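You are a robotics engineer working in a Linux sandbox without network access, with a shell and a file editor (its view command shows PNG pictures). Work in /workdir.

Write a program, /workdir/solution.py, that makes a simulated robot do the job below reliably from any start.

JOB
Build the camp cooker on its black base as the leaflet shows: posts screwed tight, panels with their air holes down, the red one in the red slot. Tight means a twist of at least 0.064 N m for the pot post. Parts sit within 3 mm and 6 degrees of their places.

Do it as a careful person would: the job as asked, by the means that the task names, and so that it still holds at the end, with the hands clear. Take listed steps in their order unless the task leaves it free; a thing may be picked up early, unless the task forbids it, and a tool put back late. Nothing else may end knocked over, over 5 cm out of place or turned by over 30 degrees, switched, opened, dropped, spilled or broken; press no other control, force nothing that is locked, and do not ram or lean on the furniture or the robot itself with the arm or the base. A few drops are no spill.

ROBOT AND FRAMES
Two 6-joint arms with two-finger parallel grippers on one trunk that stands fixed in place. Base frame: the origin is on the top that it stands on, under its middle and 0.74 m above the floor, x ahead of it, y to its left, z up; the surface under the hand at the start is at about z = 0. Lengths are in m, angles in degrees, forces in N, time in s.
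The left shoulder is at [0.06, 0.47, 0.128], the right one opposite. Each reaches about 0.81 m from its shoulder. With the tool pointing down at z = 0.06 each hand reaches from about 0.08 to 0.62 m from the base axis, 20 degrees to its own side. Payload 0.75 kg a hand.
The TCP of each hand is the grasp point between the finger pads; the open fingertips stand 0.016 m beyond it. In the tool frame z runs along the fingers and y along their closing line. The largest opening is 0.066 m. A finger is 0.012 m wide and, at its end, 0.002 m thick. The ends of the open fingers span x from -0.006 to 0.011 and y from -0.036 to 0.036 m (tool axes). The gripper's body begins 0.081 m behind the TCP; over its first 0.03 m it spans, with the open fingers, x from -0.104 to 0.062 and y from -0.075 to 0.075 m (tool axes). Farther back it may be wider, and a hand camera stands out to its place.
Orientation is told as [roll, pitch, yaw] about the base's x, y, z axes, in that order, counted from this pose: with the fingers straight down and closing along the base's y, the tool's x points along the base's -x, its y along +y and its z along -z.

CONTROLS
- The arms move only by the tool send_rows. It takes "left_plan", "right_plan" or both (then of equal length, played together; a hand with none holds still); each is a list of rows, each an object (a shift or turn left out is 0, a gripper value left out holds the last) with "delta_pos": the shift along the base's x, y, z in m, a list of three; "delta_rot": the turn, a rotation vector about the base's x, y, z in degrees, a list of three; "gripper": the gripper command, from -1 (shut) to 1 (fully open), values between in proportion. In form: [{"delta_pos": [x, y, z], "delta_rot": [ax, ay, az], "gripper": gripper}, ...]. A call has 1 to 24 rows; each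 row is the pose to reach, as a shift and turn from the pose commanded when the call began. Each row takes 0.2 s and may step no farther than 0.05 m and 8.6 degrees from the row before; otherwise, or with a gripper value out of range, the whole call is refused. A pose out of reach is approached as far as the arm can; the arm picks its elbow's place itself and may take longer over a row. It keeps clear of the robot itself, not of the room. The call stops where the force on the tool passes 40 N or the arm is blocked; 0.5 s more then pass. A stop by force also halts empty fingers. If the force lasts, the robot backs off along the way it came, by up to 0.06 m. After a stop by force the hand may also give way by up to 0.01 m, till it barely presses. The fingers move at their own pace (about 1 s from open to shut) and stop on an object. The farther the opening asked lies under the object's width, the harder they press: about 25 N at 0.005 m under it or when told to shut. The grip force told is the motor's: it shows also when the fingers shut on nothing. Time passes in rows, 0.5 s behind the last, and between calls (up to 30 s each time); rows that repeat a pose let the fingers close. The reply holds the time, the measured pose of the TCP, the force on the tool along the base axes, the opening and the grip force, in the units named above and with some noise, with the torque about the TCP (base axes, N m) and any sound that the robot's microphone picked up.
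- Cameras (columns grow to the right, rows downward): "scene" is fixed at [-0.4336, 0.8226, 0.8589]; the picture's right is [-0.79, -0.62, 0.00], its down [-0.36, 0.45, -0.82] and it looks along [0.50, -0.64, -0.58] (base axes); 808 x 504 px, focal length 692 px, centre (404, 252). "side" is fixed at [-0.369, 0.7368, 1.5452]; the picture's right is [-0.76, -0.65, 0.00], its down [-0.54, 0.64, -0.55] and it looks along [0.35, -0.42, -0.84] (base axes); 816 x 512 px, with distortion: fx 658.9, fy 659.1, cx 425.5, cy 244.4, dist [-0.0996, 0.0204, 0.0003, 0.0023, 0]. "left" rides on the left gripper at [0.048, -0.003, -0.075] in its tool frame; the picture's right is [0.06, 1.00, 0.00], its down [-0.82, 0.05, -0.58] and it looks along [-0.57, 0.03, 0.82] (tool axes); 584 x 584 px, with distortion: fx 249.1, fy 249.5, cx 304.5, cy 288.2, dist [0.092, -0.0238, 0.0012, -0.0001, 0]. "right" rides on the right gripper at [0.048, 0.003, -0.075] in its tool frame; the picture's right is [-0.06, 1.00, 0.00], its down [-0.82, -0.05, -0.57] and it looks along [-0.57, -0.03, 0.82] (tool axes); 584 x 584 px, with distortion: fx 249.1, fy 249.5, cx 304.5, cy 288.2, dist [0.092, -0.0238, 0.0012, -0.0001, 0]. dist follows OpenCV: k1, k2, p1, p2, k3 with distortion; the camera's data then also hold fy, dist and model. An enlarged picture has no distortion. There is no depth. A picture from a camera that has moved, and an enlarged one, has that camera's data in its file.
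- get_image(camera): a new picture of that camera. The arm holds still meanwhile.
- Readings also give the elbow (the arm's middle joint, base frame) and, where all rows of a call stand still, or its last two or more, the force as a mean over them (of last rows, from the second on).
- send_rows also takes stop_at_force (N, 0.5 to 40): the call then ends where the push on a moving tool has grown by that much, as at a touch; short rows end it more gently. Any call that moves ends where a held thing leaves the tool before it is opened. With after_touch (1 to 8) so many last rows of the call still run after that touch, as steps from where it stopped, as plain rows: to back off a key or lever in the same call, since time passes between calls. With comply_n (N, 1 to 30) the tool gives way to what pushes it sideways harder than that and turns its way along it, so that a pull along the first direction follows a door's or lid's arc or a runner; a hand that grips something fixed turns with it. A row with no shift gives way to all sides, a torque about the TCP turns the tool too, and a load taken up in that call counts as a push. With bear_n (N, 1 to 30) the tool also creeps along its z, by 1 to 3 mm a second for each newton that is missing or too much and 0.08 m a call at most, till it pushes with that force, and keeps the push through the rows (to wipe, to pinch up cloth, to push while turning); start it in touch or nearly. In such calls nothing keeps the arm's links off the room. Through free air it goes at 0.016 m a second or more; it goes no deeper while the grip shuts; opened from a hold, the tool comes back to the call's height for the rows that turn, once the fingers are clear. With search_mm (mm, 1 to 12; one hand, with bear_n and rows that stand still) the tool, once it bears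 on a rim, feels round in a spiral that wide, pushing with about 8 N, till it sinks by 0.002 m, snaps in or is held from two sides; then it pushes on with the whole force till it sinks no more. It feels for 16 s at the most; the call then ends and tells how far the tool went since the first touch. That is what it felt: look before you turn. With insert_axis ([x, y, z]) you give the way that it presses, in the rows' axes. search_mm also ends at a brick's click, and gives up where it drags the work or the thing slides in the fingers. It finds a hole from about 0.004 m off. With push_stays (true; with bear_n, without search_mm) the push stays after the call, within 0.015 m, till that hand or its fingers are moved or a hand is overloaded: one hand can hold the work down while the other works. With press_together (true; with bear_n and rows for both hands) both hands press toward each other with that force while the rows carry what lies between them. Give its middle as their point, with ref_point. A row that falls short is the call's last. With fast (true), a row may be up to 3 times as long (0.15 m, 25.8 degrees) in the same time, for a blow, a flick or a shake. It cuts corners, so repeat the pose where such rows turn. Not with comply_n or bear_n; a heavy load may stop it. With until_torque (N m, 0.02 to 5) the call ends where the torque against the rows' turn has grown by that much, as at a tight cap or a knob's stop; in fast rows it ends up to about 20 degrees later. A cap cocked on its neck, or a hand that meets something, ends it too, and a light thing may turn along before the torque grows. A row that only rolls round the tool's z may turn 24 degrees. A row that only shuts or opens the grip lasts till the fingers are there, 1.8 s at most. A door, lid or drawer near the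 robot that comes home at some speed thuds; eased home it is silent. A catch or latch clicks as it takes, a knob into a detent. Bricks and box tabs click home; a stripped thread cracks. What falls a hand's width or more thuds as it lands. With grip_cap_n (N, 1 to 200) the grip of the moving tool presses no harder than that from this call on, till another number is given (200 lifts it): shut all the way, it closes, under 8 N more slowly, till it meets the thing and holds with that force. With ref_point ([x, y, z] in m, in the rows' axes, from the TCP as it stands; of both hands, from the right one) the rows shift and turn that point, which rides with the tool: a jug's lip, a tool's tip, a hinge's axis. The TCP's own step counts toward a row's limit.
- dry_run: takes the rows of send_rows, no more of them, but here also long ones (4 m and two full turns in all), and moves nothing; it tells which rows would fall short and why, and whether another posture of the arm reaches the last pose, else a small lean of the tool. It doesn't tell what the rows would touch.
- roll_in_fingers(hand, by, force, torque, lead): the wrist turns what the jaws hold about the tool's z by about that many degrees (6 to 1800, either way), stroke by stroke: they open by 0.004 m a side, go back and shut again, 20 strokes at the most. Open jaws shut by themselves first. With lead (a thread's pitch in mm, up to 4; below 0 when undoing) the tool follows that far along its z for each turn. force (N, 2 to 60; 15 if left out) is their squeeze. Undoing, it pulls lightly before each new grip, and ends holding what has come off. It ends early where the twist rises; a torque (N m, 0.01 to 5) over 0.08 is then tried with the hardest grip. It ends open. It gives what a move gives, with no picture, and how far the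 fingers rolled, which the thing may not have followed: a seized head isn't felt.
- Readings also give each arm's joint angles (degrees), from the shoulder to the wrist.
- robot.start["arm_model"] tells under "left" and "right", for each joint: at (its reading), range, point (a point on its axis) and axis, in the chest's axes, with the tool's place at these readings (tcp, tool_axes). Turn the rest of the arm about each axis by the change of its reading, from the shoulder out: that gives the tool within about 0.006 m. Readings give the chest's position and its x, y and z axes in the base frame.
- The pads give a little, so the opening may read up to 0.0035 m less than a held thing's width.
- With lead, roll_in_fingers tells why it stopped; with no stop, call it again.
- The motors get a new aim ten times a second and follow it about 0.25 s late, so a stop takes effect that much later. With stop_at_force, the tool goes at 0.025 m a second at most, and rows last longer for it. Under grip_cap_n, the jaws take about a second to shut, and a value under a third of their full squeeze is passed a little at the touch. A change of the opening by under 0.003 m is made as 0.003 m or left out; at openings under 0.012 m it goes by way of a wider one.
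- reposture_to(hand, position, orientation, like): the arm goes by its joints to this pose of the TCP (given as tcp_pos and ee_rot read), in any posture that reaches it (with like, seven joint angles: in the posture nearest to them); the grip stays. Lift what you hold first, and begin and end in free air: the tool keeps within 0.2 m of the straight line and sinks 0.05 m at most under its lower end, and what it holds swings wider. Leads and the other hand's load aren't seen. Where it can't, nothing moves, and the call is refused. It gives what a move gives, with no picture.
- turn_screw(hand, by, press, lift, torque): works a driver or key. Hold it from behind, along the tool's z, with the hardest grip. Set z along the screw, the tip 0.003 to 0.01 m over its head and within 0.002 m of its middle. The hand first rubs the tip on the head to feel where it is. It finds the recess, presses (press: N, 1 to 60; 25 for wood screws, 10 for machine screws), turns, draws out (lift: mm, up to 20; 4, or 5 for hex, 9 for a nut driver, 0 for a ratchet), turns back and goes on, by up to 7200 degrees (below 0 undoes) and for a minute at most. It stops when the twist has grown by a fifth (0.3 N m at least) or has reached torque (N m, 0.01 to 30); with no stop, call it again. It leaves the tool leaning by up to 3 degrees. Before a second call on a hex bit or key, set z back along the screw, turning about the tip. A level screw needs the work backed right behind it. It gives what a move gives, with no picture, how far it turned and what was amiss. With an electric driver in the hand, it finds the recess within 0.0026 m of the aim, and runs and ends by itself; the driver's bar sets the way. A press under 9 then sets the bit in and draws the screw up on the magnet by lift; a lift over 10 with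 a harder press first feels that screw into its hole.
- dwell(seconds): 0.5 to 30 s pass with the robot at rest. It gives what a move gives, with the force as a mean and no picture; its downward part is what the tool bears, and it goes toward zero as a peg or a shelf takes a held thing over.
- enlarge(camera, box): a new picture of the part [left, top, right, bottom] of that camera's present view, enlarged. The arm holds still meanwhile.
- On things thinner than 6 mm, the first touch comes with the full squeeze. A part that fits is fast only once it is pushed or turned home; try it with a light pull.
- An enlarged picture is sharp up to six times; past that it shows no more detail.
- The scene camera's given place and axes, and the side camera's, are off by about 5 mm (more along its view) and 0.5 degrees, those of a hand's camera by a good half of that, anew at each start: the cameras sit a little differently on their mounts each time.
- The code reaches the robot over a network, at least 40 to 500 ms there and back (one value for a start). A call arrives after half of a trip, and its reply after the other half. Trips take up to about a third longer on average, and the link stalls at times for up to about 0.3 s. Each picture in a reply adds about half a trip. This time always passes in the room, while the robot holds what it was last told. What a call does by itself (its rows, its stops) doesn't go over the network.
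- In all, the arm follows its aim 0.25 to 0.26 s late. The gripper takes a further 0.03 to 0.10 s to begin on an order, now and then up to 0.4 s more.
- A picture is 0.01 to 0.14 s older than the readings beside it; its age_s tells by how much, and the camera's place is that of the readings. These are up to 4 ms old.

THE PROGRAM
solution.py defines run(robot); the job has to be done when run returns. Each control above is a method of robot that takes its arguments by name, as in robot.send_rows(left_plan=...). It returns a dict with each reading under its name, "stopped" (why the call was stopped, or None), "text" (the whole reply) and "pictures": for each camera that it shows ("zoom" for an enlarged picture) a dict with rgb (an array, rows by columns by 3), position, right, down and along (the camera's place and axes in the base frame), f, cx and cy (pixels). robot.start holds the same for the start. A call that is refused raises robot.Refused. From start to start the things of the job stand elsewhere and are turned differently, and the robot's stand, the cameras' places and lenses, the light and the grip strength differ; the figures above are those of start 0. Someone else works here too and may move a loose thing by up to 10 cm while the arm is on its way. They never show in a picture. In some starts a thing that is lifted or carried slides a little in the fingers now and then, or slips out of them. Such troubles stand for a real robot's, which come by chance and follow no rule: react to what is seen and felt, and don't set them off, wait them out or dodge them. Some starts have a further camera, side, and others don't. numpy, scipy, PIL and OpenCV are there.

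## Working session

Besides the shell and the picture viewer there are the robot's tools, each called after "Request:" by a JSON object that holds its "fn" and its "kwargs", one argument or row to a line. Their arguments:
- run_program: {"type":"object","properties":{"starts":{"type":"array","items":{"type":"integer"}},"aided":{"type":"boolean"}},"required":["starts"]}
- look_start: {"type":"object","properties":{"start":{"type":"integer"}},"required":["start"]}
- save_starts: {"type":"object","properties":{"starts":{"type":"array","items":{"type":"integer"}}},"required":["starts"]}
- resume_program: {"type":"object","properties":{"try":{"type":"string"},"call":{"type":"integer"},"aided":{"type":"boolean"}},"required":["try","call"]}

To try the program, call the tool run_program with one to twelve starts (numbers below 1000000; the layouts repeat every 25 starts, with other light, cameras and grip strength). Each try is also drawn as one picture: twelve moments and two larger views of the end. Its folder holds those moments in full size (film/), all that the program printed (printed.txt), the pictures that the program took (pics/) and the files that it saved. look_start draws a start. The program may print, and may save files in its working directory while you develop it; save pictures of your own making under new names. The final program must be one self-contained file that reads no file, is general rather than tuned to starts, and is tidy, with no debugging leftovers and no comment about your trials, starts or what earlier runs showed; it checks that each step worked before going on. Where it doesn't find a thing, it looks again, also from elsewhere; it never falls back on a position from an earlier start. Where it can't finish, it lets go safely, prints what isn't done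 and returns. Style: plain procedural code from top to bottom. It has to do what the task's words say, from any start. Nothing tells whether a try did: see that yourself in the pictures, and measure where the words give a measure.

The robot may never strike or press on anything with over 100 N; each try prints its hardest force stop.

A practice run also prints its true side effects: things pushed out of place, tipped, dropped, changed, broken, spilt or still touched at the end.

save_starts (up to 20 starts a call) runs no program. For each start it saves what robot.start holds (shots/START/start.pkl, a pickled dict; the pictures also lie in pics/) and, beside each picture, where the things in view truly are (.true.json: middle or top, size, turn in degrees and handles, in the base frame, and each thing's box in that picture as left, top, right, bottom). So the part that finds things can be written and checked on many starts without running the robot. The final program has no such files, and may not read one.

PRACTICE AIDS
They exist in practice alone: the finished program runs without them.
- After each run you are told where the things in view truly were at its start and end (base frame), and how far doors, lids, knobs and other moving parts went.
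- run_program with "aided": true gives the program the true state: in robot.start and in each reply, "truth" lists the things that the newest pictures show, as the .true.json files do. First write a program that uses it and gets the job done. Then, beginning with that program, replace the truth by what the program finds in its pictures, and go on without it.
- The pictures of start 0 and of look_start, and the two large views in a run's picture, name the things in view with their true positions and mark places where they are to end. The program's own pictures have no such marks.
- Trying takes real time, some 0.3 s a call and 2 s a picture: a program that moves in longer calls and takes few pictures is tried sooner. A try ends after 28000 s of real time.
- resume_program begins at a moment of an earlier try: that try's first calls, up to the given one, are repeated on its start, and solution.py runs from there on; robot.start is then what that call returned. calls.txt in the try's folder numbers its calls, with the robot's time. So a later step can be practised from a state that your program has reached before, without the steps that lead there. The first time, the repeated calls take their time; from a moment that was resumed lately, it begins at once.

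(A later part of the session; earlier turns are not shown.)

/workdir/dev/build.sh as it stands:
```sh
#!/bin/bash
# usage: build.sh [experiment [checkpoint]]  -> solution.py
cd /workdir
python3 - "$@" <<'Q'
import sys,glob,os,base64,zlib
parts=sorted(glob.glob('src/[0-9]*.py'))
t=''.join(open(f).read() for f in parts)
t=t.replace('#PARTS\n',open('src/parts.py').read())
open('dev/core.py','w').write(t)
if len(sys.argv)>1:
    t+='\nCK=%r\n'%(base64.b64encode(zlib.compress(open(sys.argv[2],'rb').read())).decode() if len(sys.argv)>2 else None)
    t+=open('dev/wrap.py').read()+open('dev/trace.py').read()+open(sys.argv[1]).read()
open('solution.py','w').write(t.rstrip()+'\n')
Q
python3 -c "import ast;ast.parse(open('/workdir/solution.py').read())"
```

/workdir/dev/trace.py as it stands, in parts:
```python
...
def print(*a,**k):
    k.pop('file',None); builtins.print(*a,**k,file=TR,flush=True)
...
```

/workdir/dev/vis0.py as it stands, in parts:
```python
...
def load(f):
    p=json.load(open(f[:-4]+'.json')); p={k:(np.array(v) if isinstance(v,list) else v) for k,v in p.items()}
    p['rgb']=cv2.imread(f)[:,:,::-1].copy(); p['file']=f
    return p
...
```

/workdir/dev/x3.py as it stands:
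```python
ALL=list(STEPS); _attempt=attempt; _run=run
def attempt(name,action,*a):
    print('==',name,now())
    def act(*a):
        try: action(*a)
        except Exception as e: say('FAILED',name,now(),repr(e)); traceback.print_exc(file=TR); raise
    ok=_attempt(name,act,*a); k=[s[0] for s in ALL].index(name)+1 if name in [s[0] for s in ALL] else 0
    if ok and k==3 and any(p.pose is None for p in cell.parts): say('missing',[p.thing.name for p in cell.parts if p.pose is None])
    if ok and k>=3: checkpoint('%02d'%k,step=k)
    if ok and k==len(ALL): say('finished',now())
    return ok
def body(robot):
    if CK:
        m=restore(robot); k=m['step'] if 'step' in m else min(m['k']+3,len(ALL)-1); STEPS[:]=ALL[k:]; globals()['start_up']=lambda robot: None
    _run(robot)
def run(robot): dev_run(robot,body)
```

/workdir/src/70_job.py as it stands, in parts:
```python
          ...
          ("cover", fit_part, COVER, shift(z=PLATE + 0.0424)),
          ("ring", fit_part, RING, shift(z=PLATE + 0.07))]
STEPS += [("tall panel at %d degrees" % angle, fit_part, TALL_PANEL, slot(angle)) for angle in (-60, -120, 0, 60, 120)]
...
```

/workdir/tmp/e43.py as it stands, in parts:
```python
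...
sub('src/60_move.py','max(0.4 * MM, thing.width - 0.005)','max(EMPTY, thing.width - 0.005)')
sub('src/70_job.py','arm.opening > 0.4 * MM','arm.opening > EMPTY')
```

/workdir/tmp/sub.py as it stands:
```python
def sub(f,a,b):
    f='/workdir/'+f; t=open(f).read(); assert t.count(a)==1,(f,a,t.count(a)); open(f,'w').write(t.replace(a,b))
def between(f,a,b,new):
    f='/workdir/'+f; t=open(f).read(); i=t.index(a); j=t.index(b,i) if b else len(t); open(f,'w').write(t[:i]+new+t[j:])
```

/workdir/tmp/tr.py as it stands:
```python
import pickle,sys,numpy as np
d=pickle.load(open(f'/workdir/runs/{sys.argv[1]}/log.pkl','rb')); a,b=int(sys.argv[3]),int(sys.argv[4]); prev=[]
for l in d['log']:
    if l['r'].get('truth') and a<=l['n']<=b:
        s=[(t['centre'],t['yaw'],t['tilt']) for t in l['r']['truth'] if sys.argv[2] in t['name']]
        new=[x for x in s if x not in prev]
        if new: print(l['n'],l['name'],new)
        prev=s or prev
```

```bash
cd /workdir; cat > tmp/lifts.py <<'Q'
import sys,glob,re,collections,numpy as np
R=collections.defaultdict(list)
for f in sorted(sum([glob.glob(f'/workdir/runs/{r}_start*/trace.txt') for r in sys.argv[1:]],[])):
    t=open(f,errors='ignore').read()
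    for m in re.finditer(r'\n take (.*?) c\d+ t\d+ (\w+) cost \S+ at \[(.*?)\][^\n]*\n((?:   [^\n]*\n)*?)   grip +c\d+ t\d+ 0 ->[^\n]*\n   creep +c\d+ t\d+ off \[(.*?)\]',t):
        at=np.array(m.group(3).split(),float); R[m.group(1),m.group(2),'base' if np.hypot(at[0]-335,at[1]+30)<110 else 'loose'].append(np.array(m.group(5).split(),float))
np.set_printoptions(precision=1,suppress=True,linewidth=200)
for k,v in sorted(R.items()):
    v=np.array(v); print(k,len(v),'mean',v.mean(0),'sd',v.std(0),'max',abs(v).max(0))
Q
python3 tmp/lifts.py 034 037 039; sed -n 800,811p runs/034_start141/trace.txt | cut -c1-170; python3 tmp/tr.py 034_start141 "tall wind" 528 536 | cut -c1-330
```

```text
('cover', 'left', 'base') 4 mean [-0.5  0.8 -2.4  0.1  0.1 -0.1] sd [0.3 0.9 3.2 0.2 0.1 0.1] max [1.  1.8 5.7 0.4 0.2 0.3]
('cover', 'right', 'base') 2 mean [-0.3 -1.2 -4.3 -0.4  0.4  0. ] sd [0.2 0.1 0.  0.1 0.2 0.3] max [0.5 1.4 4.3 0.6 0.6 0.3]
('cover', 'right', 'loose') 34 mean [-0.7 -1.  -1.4 -0.1  0.1 -0. ] sd [0.8 0.7 1.  0.2 0.2 0.2] max [2.  2.5 3.5 0.4 0.5 0.4]
('lid', 'left', 'loose') 65 mean [-1.   0.8 -0.2 -0.1 -0.1  0. ] sd [0.9 0.9 1.5 0.3 0.3 0.3] max [4.5 3.  9.6 0.9 1.  0.6]
('lid', 'right', 'base') 6 mean [-0.3 -0.5 -2.4 -0.1  0.1  0.1] sd [0.5 0.4 1.8 0.2 0.2 0.1] max [1.2 0.9 6.  0.3 0.3 0.2]
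('pan', 'right', 'loose') 34 mean [-0.  -1.1 -1.3 -0.1 -0.1 -0.1] sd [0.6 1.1 3.2 0.4 0.2 0.2] max [ 1.7  4.9 17.6  2.1  0.5  0.6]
('post', 'left', 'loose') 76 mean [-1.   1.2 -1.6  0.1  0.1 -0.1] sd [0.7 0.7 1.  0.2 0.2 0.2] max [2.5 2.5 3.6 0.6 0.6 0.6]
('post', 'right', 'loose') 29 mean [-0.5 -1.4 -5.6 -0.5  0.2  0. ] sd [0.6 0.8 2.6 0.3 0.1 0.2] max [2.5 3.2 9.7 1.1 0.5 0.4]
('pot', 'right', 'base') 5 mean [-0.1 -1.2 -2.7 -0.3  0.2  0. ] sd [0.4 1.  2.3 0.2 0.1 0.1] max [0.9 2.2 7.  0.6 0.4 0.2]
('pot', 'right', 'loose') 31 mean [-1.5 -0.6 -2.1 -0.1  0.3  0. ] sd [0.7 0.4 0.9 0.1 0.2 0.2] max [3.  1.5 3.5 0.4 0.7 0.5]
('red panel', 'left', 'loose') 30 mean [-1.   0.8 -3.8  0.3  0.3 -0. ] sd [0.8 0.7 1.4 0.2 0.2 0.2] max [3.1 2.1 5.8 0.6 0.9 0.4]
('ring', 'right', 'loose') 34 mean [-0.6 -0.7  0.2  0.1 -0.2 -0. ] sd [0.9 0.6 1.  0.2 0.2 0.3] max [2.  1.9 2.4 0.5 0.7 1. ]
('stove', 'left', 'base') 1 mean [ 0.3 -0.2  1.7  0.   0.1  0.1] sd [0. 0. 0. 0. 0. 0.] max [0.3 0.2 1.7 0.  0.1 0.1]
('stove', 'right', 'base') 8 mean [-0.6 -0.6 -3.9 -0.4  0.2  0.1] sd [0.3 0.8 1.5 0.2 0.1 0.1] max [1.  1.9 5.5 0.6 0.3 0.2]
('stove', 'right', 'loose') 34 mean [-0.3 -0.7 -2.2 -0.1  0.2 -0. ] sd [0.9 0.9 1.6 0.2 0.3 0.2] max [2.3 2.2 5.3 0.4 0.9 0.4]
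('tall panel', 'left', 'loose') 161 mean [-1.3  0.3 -1.5  0.   0.1 -0.1] sd [0.9 0.8 1.3 0.2 0.2 0.2] max [3.7 2.9 4.9 0.5 0.5 0.8]
('tall panel', 'right', 'base') 32 mean [-0.7 -0.6 -3.5 -0.3  0.2  0. ] sd [1.4 1.  3.2 0.3 0.2 0.2] max [ 5.2  3.5 15.4  1.3  1.1  0.8]
## checkpoint 12 at call 524 clock 832.8
== tall panel at 0 degrees c524 t833
 take tall panel c524 t833 left cost 5.3 at [390.3 249.7 9.0] grip [0.0 0.0 77.0] lean 30
   grip   c526 t838 22 -> 21.8 0.0N
      fit257 c528 v[172] tall panel share 0.99 n 74 at [390.06 244.75   9.36] tilt 6.3 d [-0.2  -4.92  0.36 -6.32 -0.21  0.02]
   creep  c529 t845 off [-0.2 -2.0 -1.6 -0.4 0.2 -0.1] z 94.5 F [-0.9 -0.5 1.2]
   settle c530 t846 off [-0.6 -0.4 -1.6 0.1 0.3 0.1] z 94.5 F [1.3 -1.8 -1.4]
   grip   c531 t847 0 -> 1.0 33.1N
   [532 send_rows] stopped in row 7 (left hand): the held thing left the tool; the commanded pose is now the measured one []
a part slipped out of the left hand
 RECOVER tall panel c532 t849 Lost('a part slipped out of the left hand') open 0.0
   grip   c533 t851 16 -> 16.0 0.0N
528 enlarge [([0.373, -0.124, 0.062], -149.0, 0), ([0.296, -0.124, 0.062], -29.0, 0), ([0.4, 0.239, 0.051], 0.0, 6), ([0.4, 0.284, 0.051], 0.0, 6), ([0.4, 0.329, 0.051], 0.0, 6)]
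531 send_rows [([0.298, -0.12, 0.061], -30.0, 6), ([0.399, 0.237, 0.052], 0.0, 3)]
532 send_rows [([0.408, 0.244, 0.052], 1.0, 1)]
533 send_rows [([0.407, 0.264, 0.046], 0.0, 32), ([0.4, 0.285, 0.051], 0.0, 7)]
```

```bash
cd /workdir; dev/build.sh; wc solution.py; awk 'length>130' solution.py | wc -l
```

```text
 1731 11045 83102 solution.py
8
```

Request:
{"fn": "run_program", "kwargs": {
  "starts": [305,314,320]
}}

```text
start 305: the program ran to its end; ended at 1811 s after 850 calls; force stops 0; side effects: none; picture: runs/040_start305/film.png
truly, at the start (base frame, m): priming pan middle [0.173, -0.096, 0.015], turned -22.0 degrees; red can stove middle [0.43, -0.17, 0.032], turned -90.0 degrees; copper filler cover middle [0.361, -0.147, 0.018], turned -99.0 degrees; pot ring middle [0.16, -0.241, 0.017], turned -80.0 degrees; blue brew pot middle [0.41, -0.309, 0.044], turned -90.0 degrees; blue brew lid middle [0.251, 0.375, 0.024], turned -100.0 degrees; low windscreen panel middle [0.4, 0.15, 0.032], turned 0.0 degrees; tall windscreen panel middle [0.4, 0.198, 0.052], turned 0.0 degrees; tall windscreen panel middle [0.4, 0.243, 0.052], turned 0.0 degrees; tall windscreen panel middle [0.4, 0.288, 0.052], turned 0.0 degrees; tall windscreen panel middle [0.4, 0.333, 0.052], turned 0.0 degrees; tall windscreen panel middle [0.4, 0.378, 0.052], turned 0.0 degrees; pot post middle [0.265, 0.145, 0.051], turned -90.0 degrees; pot post middle [0.265, 0.2, 0.051], turned -90.0 degrees; pot post middle [0.265, 0.255, 0.051], turned -90.0 degrees; cooker base middle [0.335, -0.005, 0.02], turned -90.0 degrees
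truly, at the end (base frame, m): priming pan middle [0.336, -0.005, 0.027], turned -66.0 degrees; red can stove middle [0.335, -0.005, 0.044], turned -30.0 degrees; copper filler cover middle [0.336, -0.004, 0.07], turned -24.0 degrees; pot ring middle [0.334, -0.004, 0.1], turned -90.0 degrees; blue brew pot middle [0.334, -0.02, 0.128], turned -90.0 degrees; blue brew lid middle [0.333, -0.005, 0.171], turned 140.0 degrees; low windscreen panel middle [0.257, -0.005, 0.042], turned -90.0 degrees; tall windscreen panel middle [0.374, -0.072, 0.062], turned 31.0 degrees; tall windscreen panel middle [0.296, -0.072, 0.062], turned -29.0 degrees; tall windscreen panel middle [0.413, -0.005, 0.062], turned -89.0 degrees; tall windscreen panel middle [0.373, 0.063, 0.062], turned -29.0 degrees; tall windscreen panel middle [0.296, 0.063, 0.062], turned -149.0 degrees; pot post middle [0.311, -0.045, 0.061], turned -73.0 degrees; pot post middle [0.382, -0.005, 0.061], turned -89.0 degrees; pot post middle [0.311, 0.036, 0.061], turned -119.0 degrees; green camp t-shirt middle [0.596, -0.435, 0.035], its own corners (two of the hem, then the upper outer ends) [[0.677, -0.439, 0.002], [0.601, -0.458, 0.001], [0.58, -0.336, 0.001], [0.657, -0.508, 0.003]], the middle of its top edge [0.504, -0.382, 0.002], 17% lying open
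the pot is not where it was
The cooker is built.

start 314: the program ran to its end; ended at 1462 s after 861 calls; force stops 0; side effects: none; picture: runs/040_start314/film.png
truly, at the start (base frame, m): priming pan middle [0.183, -0.114, 0.017], turned -25.0 degrees; red can stove middle [0.4, -0.255, 0.032], turned -90.0 degrees; copper filler cover middle [0.34, -0.22, 0.018], turned -90.0 degrees; pot ring middle [0.204, -0.325, 0.02], turned 87.0 degrees; blue brew pot middle [0.41, -0.36, 0.044], turned -90.0 degrees; blue brew lid middle [0.221, 0.298, 0.024], turned -172.0 degrees; low windscreen panel middle [0.4, 0.1, 0.032], turned 0.0 degrees; tall windscreen panel middle [0.4, 0.147, 0.052], turned 0.0 degrees; tall windscreen panel middle [0.4, 0.192, 0.052], turned 0.0 degrees; tall windscreen panel middle [0.4, 0.237, 0.052], turned 0.0 degrees; tall windscreen panel middle [0.4, 0.282, 0.052], turned 0.0 degrees; tall windscreen panel middle [0.4, 0.327, 0.052], turned 0.0 degrees; pot post middle [0.265, 0.095, 0.051], turned -90.0 degrees; pot post middle [0.265, 0.15, 0.051], turned -90.0 degrees; pot post middle [0.265, 0.205, 0.051], turned -90.0 degrees; cooker base middle [0.335, -0.055, 0.02], turned -90.0 degrees
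truly, at the end (base frame, m): priming pan middle [0.333, -0.06, 0.027], turned -1.0 degrees; red can stove middle [0.332, -0.058, 0.044], turned -72.0 degrees; copper filler cover middle [0.333, -0.058, 0.07], turned -166.0 degrees; pot ring middle [0.332, -0.059, 0.1], turned 30.0 degrees; blue brew pot middle [0.332, -0.074, 0.128], turned -90.0 degrees; blue brew lid middle [0.333, -0.061, 0.171], turned -22.0 degrees; low windscreen panel middle [0.254, -0.06, 0.042], turned -90.0 degrees; tall windscreen panel middle [0.371, -0.127, 0.062], turned -150.0 degrees; tall windscreen panel middle [0.293, -0.127, 0.062], turned -30.0 degrees; tall windscreen panel middle [0.41, -0.061, 0.062], turned -90.0 degrees; tall windscreen panel middle [0.371, 0.008, 0.062], turned -30.0 degrees; tall windscreen panel middle [0.293, 0.008, 0.062], turned -150.0 degrees; pot post middle [0.308, -0.1, 0.061], turned -121.0 degrees; pot post middle [0.379, -0.06, 0.061], turned -76.0 degrees; pot post middle [0.309, -0.019, 0.061], turned -121.0 degrees; cooker base middle [0.332, -0.06, 0.02], turned -90.0 degrees
The cooker is built.

start 320: the program ran to its end; ended at 1576 s after 854 calls; force stops 0; side effects: none; picture: runs/040_start320/film.png
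truly, at the start (base frame, m): priming pan middle [0.182, -0.201, 0.016], turned -111.0 degrees; red can stove middle [0.438, -0.252, 0.032], turned -68.0 degrees; copper filler cover middle [0.459, -0.116, 0.018], turned -170.0 degrees; pot ring middle [0.229, -0.367, 0.02], turned 71.0 degrees; blue brew pot middle [0.41, -0.36, 0.044], turned -90.0 degrees; blue brew lid middle [0.19, 0.294, 0.024], turned 37.0 degrees; low windscreen panel middle [0.4, 0.1, 0.032], turned 0.0 degrees; tall windscreen panel middle [0.4, 0.147, 0.052], turned 0.0 degrees; tall windscreen panel middle [0.4, 0.192, 0.052], turned 0.0 degrees; tall windscreen panel middle [0.4, 0.237, 0.052], turned 0.0 degrees; tall windscreen panel middle [0.4, 0.282, 0.052], turned 0.0 degrees; tall windscreen panel middle [0.4, 0.327, 0.052], turned 0.0 degrees; pot post middle [0.265, 0.095, 0.051], turned -90.0 degrees; pot post middle [0.265, 0.15, 0.051], turned -90.0 degrees; pot post middle [0.265, 0.205, 0.051], turned -90.0 degrees; cooker base middle [0.335, -0.055, 0.02], turned -90.0 degrees
truly, at the end (base frame, m): priming pan middle [0.335, -0.057, 0.027], turned -83.0 degrees; red can stove middle [0.337, -0.055, 0.044], turned -113.0 degrees; copper filler cover middle [0.337, -0.056, 0.07], turned -110.0 degrees; pot ring middle [0.335, -0.058, 0.1], turned 149.0 degrees; blue brew pot middle [0.335, -0.071, 0.128], turned -91.0 degrees; blue brew lid middle [0.334, -0.056, 0.171], turned -158.0 degrees; low windscreen panel middle [0.257, -0.056, 0.042], turned -91.0 degrees; tall windscreen panel middle [0.373, -0.125, 0.062], turned -151.0 degrees; tall windscreen panel middle [0.295, -0.124, 0.062], turned -31.0 degrees; tall windscreen panel middle [0.413, -0.058,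 0.062], turned -91.0 degrees; tall windscreen panel middle [0.376, 0.009, 0.062], turned -31.0 degrees; tall windscreen panel middle [0.297, 0.011, 0.062], turned -151.0 degrees; pot post middle [0.31, -0.097, 0.061], turned -133.0 degrees; pot post middle [0.382, -0.058, 0.061], turned -75.0 degrees; pot post middle [0.312, -0.016, 0.061], turned -155.0 degrees; cooker base middle [0.335, -0.057, 0.02], turned -91.0 degrees
The cooker is built.
```

View /workdir/runs/040_start320/film.png

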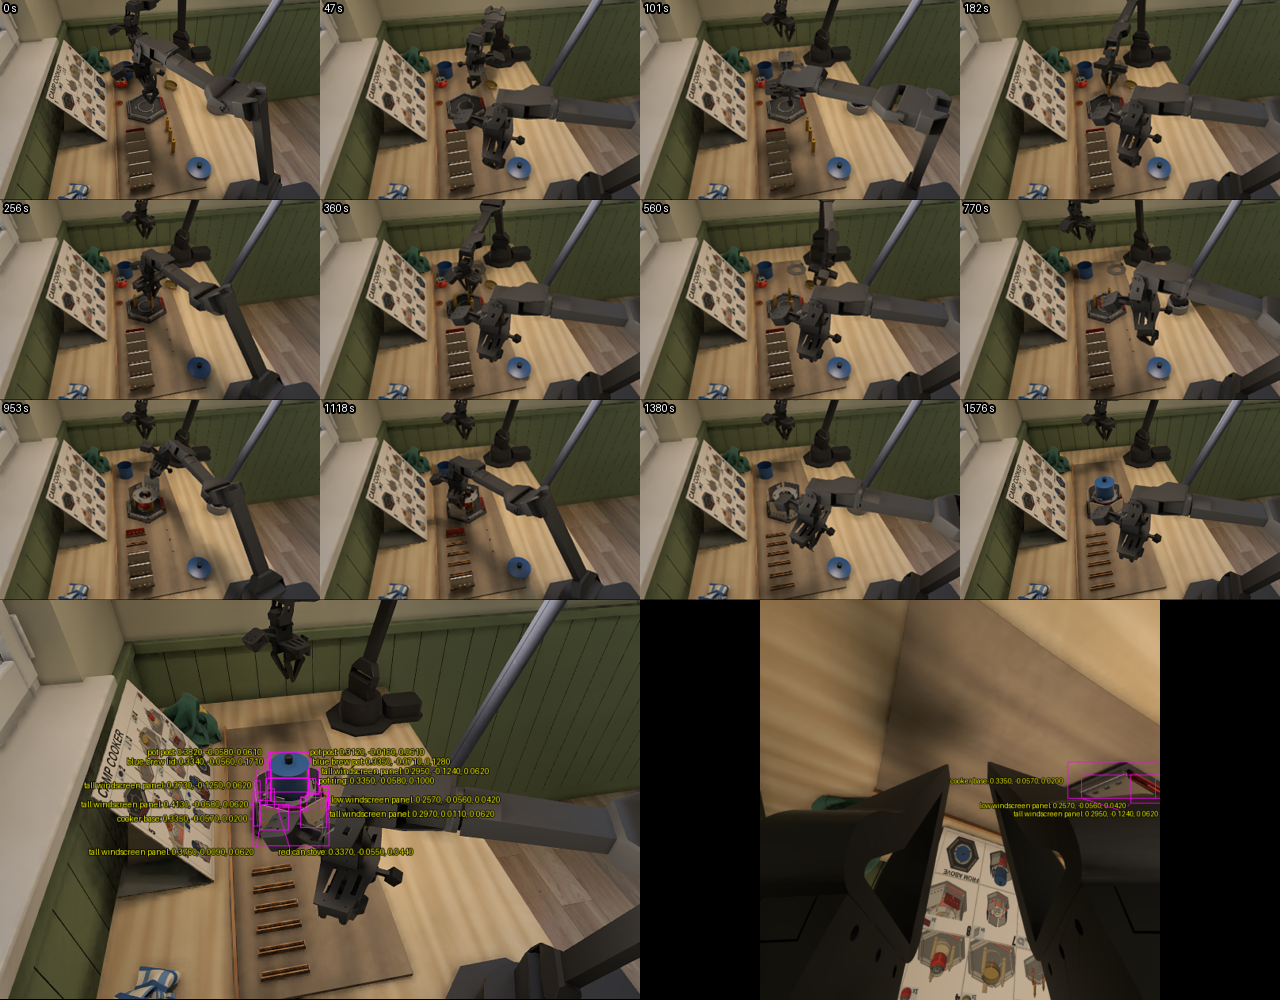

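```bash
cd /workdir; mkdir -p keep; cp solution.py keep/clean_040.py; cp -r src keep/src_040; ls runs/040_start320 | head; ls shots | head -30; python3 - <<'Q'
import json,glob
f=sorted(glob.glob('/workdir/shots/0/pics/*scene*.true.json'))
print(f)
d=json.load(open(f[0]))
for t in (d if isinstance(d,list) else d.get('things',d)): print({k:v for k,v in t.items() if k!='box'})
Q
```

```text
calls.txt
film
film.png
pics
printed.txt
solution.py
0
1
10
11
12
13
14
15
16
17
18
19
2
20
21
22
23
24
3
4
5
6
7
8
9
['/workdir/shots/0/pics/000_scene.true.json']
{'name': 'priming pan', 'centre': [0.163, -0.089, 0.013], 'size': [0.067, 0.067, 0.016], 'yaw': 28.0, 'tilt': 10, 'foot_top_z': [-0.002, 0.029]}
{'name': 'red can stove', 'centre': [0.43, -0.22, 0.032], 'size': [0.058, 0.058, 0.045], 'yaw': -90.0, 'tilt': 0, 'foot_top_z': [0.009, 0.054]}
{'name': 'copper filler cover', 'centre': [0.34, -0.22, 0.018], 'size': [0.037, 0.037, 0.017], 'yaw': -90.0, 'tilt': 0, 'foot_top_z': [0.009, 0.026]}
{'name': 'pot ring', 'centre': [0.222, -0.367, 0.02], 'size': [0.112, 0.112, 0.022], 'yaw': 100.0, 'tilt': 0, 'foot_top_z': [0.009, 0.031]}
{'name': 'blue brew pot', 'centre': [0.41, -0.359, 0.044], 'size': [0.111, 0.082, 0.07], 'yaw': -90.0, 'tilt': 0, 'foot_top_z': [0.009, 0.079]}
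{'name': 'blue brew lid', 'centre': [0.194, 0.307, 0.024], 'size': [0.086, 0.086, 0.03], 'yaw': -151.0, 'tilt': 0, 'foot_top_z': [0.009, 0.039]}
{'name': 'low windscreen panel', 'centre': [0.4, 0.1, 0.032], 'size': [0.076, 0.002, 0.045], 'yaw': 0.0, 'tilt': 0, 'foot_top_z': [0.009, 0.054]}
{'name': 'tall windscreen panel', 'centre': [0.4, 0.148, 0.052], 'size': [0.076, 0.002, 0.085], 'yaw': 0.0, 'tilt': 3, 'foot_top_z': [0.009, 0.094]}
{'name': 'tall windscreen panel', 'centre': [0.4, 0.193, 0.052], 'size': [0.076, 0.002, 0.085], 'yaw': 0.0, 'tilt': 3, 'foot_top_z': [0.009, 0.094]}
{'name': 'tall windscreen panel', 'centre': [0.4, 0.238, 0.052], 'size': [0.076, 0.002, 0.085], 'yaw': 0.0, 'tilt': 3, 'foot_top_z': [0.009, 0.094]}
{'name': 'tall windscreen panel', 'centre': [0.4, 0.283, 0.052], 'size': [0.076, 0.002, 0.085], 'yaw': 0.0, 'tilt': 3, 'foot_top_z': [0.009, 0.094]}
{'name': 'tall windscreen panel', 'centre': [0.4, 0.328, 0.052], 'size': [0.076, 0.002, 0.085], 'yaw': 0.0, 'tilt': 3, 'foot_top_z': [0.009, 0.094]}
{'name': 'pot post', 'centre': [0.265, 0.095, 0.051], 'size': [0.015, 0.015, 0.083], 'yaw': -90.0, 'tilt': 0, 'foot_top_z': [0.009, 0.092]}
{'name': 'pot post', 'centre': [0.265, 0.15, 0.051], 'size': [0.015, 0.015, 0.083], 'yaw': -90.0, 'tilt': 0, 'foot_top_z': [0.009, 0.092]}
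{'name': 'pot post', 'centre': [0.265, 0.205, 0.051], 'size': [0.015, 0.015, 0.083], 'yaw': -90.0, 'tilt': 0, 'foot_top_z': [0.009, 0.092]}
{'name': 'cooker base', 'centre': [0.335, -0.055, 0.02], 'size': [0.208, 0.18, 0.022], 'yaw': -90.0, 'tilt': 0, 'foot_top_z': [0.009, 0.031]}
```

```bash
cd /workdir; cat > tmp/offs.py <<'Q'
import sys,glob,pickle,re,numpy as np
N={'priming pan':'pan','red can stove':'stove','copper filler cover':'cover','pot ring':'ring','blue brew pot':'pot','blue brew lid':'lid'}
for f in sorted(sum([glob.glob(f'/workdir/runs/{r}_start*/log.pkl') for r in sys.argv[1:]],[])):
    d=pickle.load(open(f,'rb')); t=open(f.replace('log.pkl','trace.txt'),errors='ignore').read()
    if 'finished' not in t or 'FAILED' in t: continue
    ck={int(a):int(b) for a,b in re.findall(r'checkpoint (\d+) at call (\d+)',t)}
    st={}; hist=[]
    for e in d['log']:
        T=e['r'].get('truth') or []
        for x in T: st[x['name']]=x
        hist.append((e['n'],dict(st)))
    def off(c,name):
        s=[h for n,h in hist if n<=c][-1]; v=(np.array(s[name]['centre'])-s['cooker base']['centre'])[:2]*1e3
        if 'brew pot' in name: v-=14.5*np.array([np.cos(s[name]['yaw']/57.3),np.sin(s[name]['yaw']/57.3)])
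        return '(%.0f,%.0f)'%tuple(v+0.01)
    print(f.split('/')[-2][:3],f.split('/')[-2][-3:],'stove',*[off(ck[k],'red can stove') for k in (11,12,13,23)],' cover',*[off(ck[k],'copper filler cover') for k in (12,13,23)],' pot',off(ck[23],'blue brew pot'),'lid',off(ck[23],'blue brew lid'))
Q
python3 tmp/offs.py 034 037 039
```

```text
Traceback (most recent call last):
  File "/workdir/tmp/offs.py", line 16, in <module>
    print(f.split('/')[-2][:3],f.split('/')[-2][-3:],'stove',*[off(ck[k],'red can stove') for k in (11,12,13,23)],' cover',*[off(ck[k],'copper filler cover') for k in (12,13,23)],' pot',off(ck[23],'blue brew pot'),'lid',off(ck[23],'blue brew lid'))
                                                                   ~~^^^
KeyError: 23
```

```bash
cd /workdir; sed -i 's/    st={}; hist=\[\]/    st={}; hist=[]; ck[23]=10**6/' tmp/offs.py; python3 tmp/offs.py 034 037 039; cat tmp/ends.py >/dev/null; python3 tmp/ends.py 039 | cut -c1-260
```

```text
034 139 stove (1,0) (1,0) (1,0) (1,0)  cover (0,0) (0,0) (0,0)  pot (0,1) lid (0,1)
034 142 stove (1,0) (1,0) (1,0) (1,0)  cover (2,1) (2,1) (2,1)  pot (1,-0) lid (-1,-1)
034 143 stove (0,2) (0,2) (0,2) (0,2)  cover (1,2) (1,2) (1,2)  pot (0,1) lid (0,0)
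034 144 stove (-1,0) (-1,0) (-1,0) (-1,0)  cover (1,0) (1,0) (1,0)  pot (0,-0) lid (0,-1)
034 146 stove (1,0) (1,0) (1,0) (1,0)  cover (2,0) (2,0) (2,0)  pot (0,-0) lid (-1,-1)
034 147 stove (0,0) (0,0) (0,0) (0,0)  cover (1,0) (1,0) (1,0)  pot (0,1) lid (0,1)
034 148 stove (-1,1) (-1,1) (-1,1) (-1,1)  cover (0,0) (0,0) (0,0)  pot (0,2) lid (1,2)
034 149 stove (1,0) (1,0) (1,0) (1,0)  cover (1,1) (1,1) (2,1)  pot (0,-2) lid (-1,-2)
034 152 stove (2,2) (2,2) (2,2) (2,2)  cover (2,0) (2,0) (2,0)  pot (1,-0) lid (0,0)
034 158 stove (2,0) (2,0) (2,0) (2,0)  cover (1,1) (1,1) (2,1)  pot (2,-1) lid (1,0)
037 200 stove (1,-1) (1,0) (1,0) (1,0)  cover (1,1) (1,1) (1,1)  pot (1,-1) lid (2,-1)
037 203 stove (-1,0) (0,1) (0,1) (0,1)  cover (-1,2) (-1,2) (-1,2)  pot (0,2) lid (1,1)
037 204 stove (0,1) (1,0) (1,0) (1,0)  cover (2,0) (2,0) (2,-1)  pot (-0,1) lid (-1,0)
037 206 stove (0,-1) (0,-1) (0,-1) (1,0)  cover (0,1) (0,1) (0,1)  pot (1,1) lid (0,1)
037 213 stove (0,1) (1,0) (1,0) (1,0)  cover (2,-1) (2,-1) (2,-1)  pot (-1,1) lid (0,-1)
037 216 stove (0,1) (0,1) (0,1) (1,1)  cover (1,0) (1,0) (1,-1)  pot (1,-1) lid (1,0)
037 224 stove (-1,1) (-1,0) (-1,0) (-1,0)  cover (1,1) (1,1) (1,1)  pot (0,-0) lid (1,0)
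039 201 stove (1,0) (1,0) (1,0) (1,0)  cover (0,0) (0,0) (0,0)  pot (1,-1) lid (0,-1)
039 202 stove (-1,0) (0,1) (0,1) (0,1)  cover (0,2) (0,2) (0,2)  pot (0,1) lid (1,1)
039 207 stove (-1,1) (-1,1) (-1,1) (-1,1)  cover (0,1) (0,1) (0,1)  pot (0,-0) lid (0,0)
039 208 stove (1,0) (1,0) (1,0) (1,0)  cover (2,-1) (2,-1) (2,-1)  pot (1,1) lid (1,1)
039 210 stove (-1,1) (0,1) (0,1) (0,1)  cover (-1,1) (-1,1) (-1,1)  pot (-1,-0) lid (0,0)
039 211 stove (-1,1) (-1,1) (-1,1) (-1,1)  cover (0,1) (0,1) (0,1)  pot (1,1) lid (0,0)
039 212 stove (-2,0) (-2,0) (-2,0) (-2,0)  cover (-3,0) (-3,0) (-3,0)  pot (-1,1) lid (-1,1)
039 214 stove (0,-1) (1,0) (1,0) (1,0)  cover (1,1) (1,1) (1,1)  pot (0,-0) lid (0,0)
039 215 stove (0,-2) (0,-1) (0,-1) (0,-1)  cover (-1,-1) (-1,-1) (-1,-1)  pot (0,1) lid (-1,-1)
039 217 stove (1,0) (1,1) (1,0) (1,0)  cover (1,2) (1,1) (1,1)  pot (-0,1) lid (0,2)
039 220 stove (-2,0) (-1,0) (-1,0) (-1,0)  cover (-1,1) (-1,1) (-1,1)  pot (-0,1) lid (-2,0)
201 pan 1.1 me(0.1,-1.2) tr(0,-1) | stove 1.3 me(0.4,-0.6) tr(1,0) | cover 0.6 me(0.5,-0.7) tr(0,0) | ring 0.8 me(0.3,0.2) tr(0,1) | pot 0.8/1.0 me(-0.3,0.3) tr(-0,0) | lid 1.3 me(-0.1,-1.0) tr(0,-1)
202 pan 0.6 me(0.1,-0.5) tr(0,0) | stove 0.4 me(-0.7,-0.7) tr(-1,0) | cover 1.8 me(-0.4,1.9) tr(0,2) | ring 0.1 me(-0.2,-0.5) tr(0,0) | pot 0.7/0.3 me(0.3,0.3) tr(-0,0) | lid 0.3 me(0.5,0.7) tr(1,1)
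205 pan 0.3 me(-0.5,0.4) tr(0,1) | stove 0.7 me(-0.0,0.8) tr(0,1) | cover 0.5 me(0.2,1.3) tr(0,2) | ring 0.7 me(-0.2,-0.8) tr(0,0)
207 pan 1.2 me(-0.5,0.7) tr(0,1) | stove 0.6/1.1 me(-0.9,1.1) tr(-1,1) | cover 0.1 me(-0.6,1.1) tr(0,1) | ring 1.1 me(0.9,0.5) tr(1,1) | pot 0.7 me(0.3,-1.0) tr(-0,-0) | lid 1.3 me(0.0,0.1) tr(0,0)
208 pan 0.6 me(-0.4,-0.8) tr(0,-1) | stove 0.1 me(0.8,-0.2) tr(1,0) | cover 1.0 me(1.5,-1.1) tr(2,-1) | ring 1.2 me(-0.5,0.8) tr(0,1) | pot 0.9/0.5 me(1.0,0.5) tr(1,0) | lid 0.4 me(1.1,0.9) tr(1,1)
210 pan 1.0 me(0.1,0.9) tr(0,1) | stove 0.9 me(-0.1,1.3) tr(-1,1) | cover 0.3 me(-0.5,1.0) tr(-1,1) | ring 1.1 me(0.7,0.7) tr(0,0) | pot 0.6 me(-0.6,-0.2) tr(-1,-0) | lid 0.9 me(-0.0,0.5) tr(0,0)
211 pan 0.7 me(-0.4,0.0) tr(0,0) | stove 0.6/0.4 me(-0.6,1.3) tr(-1,1) | cover 1.3 me(-0.2,1.0) tr(0,1) | ring 1.0 me(0.0,-0.4) tr(0,0) | pot 1.1 me(0.4,0.7) tr(1,1) | lid 0.4 me(0.5,-0.1) tr(0,0)
212 pan 0.6 me(-0.8,-0.3) tr(-1,0) | stove 0.3/0.8 me(-1.6,0.0) tr(-2,0) | cover 1.4 me(-2.0,0.1) tr(-3,0) | ring 0.8 me(0.6,0.6) tr(0,1) | pot 0.9 me(-1.0,0.2) tr(-1,0) | lid 0.4 me(-0.3,0.7) tr(-1,1)
214 pan 0.2 me(-0.2,-0.7) tr(0,-1) | stove 0.7 me(-0.5,-0.9) tr(0,-1) | cover 1.0 me(0.3,0.9) tr(1,1) | ring 0.8 me(0.4,0.6) tr(1,1) | pot 0.6 me(-0.3,-0.6) tr(-0,-0) | lid 0.6 me(-1.0,-0.1) tr(0,0)
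215 pan 0.5 me(-0.6,-0.6) tr(-1,-1) | stove 1.1 me(0.0,-1.0) tr(0,-2) | cover 0.3 me(-0.3,-0.3) tr(-1,-1) | ring 1.0 me(0.8,0.4) tr(0,0) | pot 0.8 me(0.1,0.7) tr(-0,0) | lid 0.8 me(-1.0,-0.3) tr(-1,-1)
217 pan 0.3 me(1.1,-0.9) tr(1,0) | stove 1.5/0.8 me(1.4,-0.3) tr(1,0) | cover 1.8/1.8 me(1.0,1.7) tr(1,2) | ring 0.9 me(0.8,-0.3) tr(0,-1) | pot 1.0 me(-0.3,1.3) tr(-0,1) | lid 0.8 me(0.4,1.3) tr(0,2)
220 pan 0.6 me(-0.6,0.3) tr(-1,0) | stove 0.2 me(-1.0,0.6) tr(-2,0) | cover 0.6 me(-0.3,0.6) tr(-1,1) | ring 0.3 me(0.3,-0.7) tr(0,-1) | pot 0.8 me(0.4,0.4) tr(-0,0) | lid 1.6 me(-1.3,-0.7) tr(-2,0)
```

```bash
cd /workdir/tmp && cat > e44.py <<'Q'
from sub import *
sub('src/70_job.py','''          ("ring", fit_part''','''          ("checking the stove", check_work, "stove", "cover"),
          ("ring", fit_part''')
Q
python3 e44.py; cd ..; dev/build.sh dev/x3.py; df -h /workdir | tail -1; du -sh runs
```

```text
/dev/vda        252G   19G   63G  24% /
18G	runs
```

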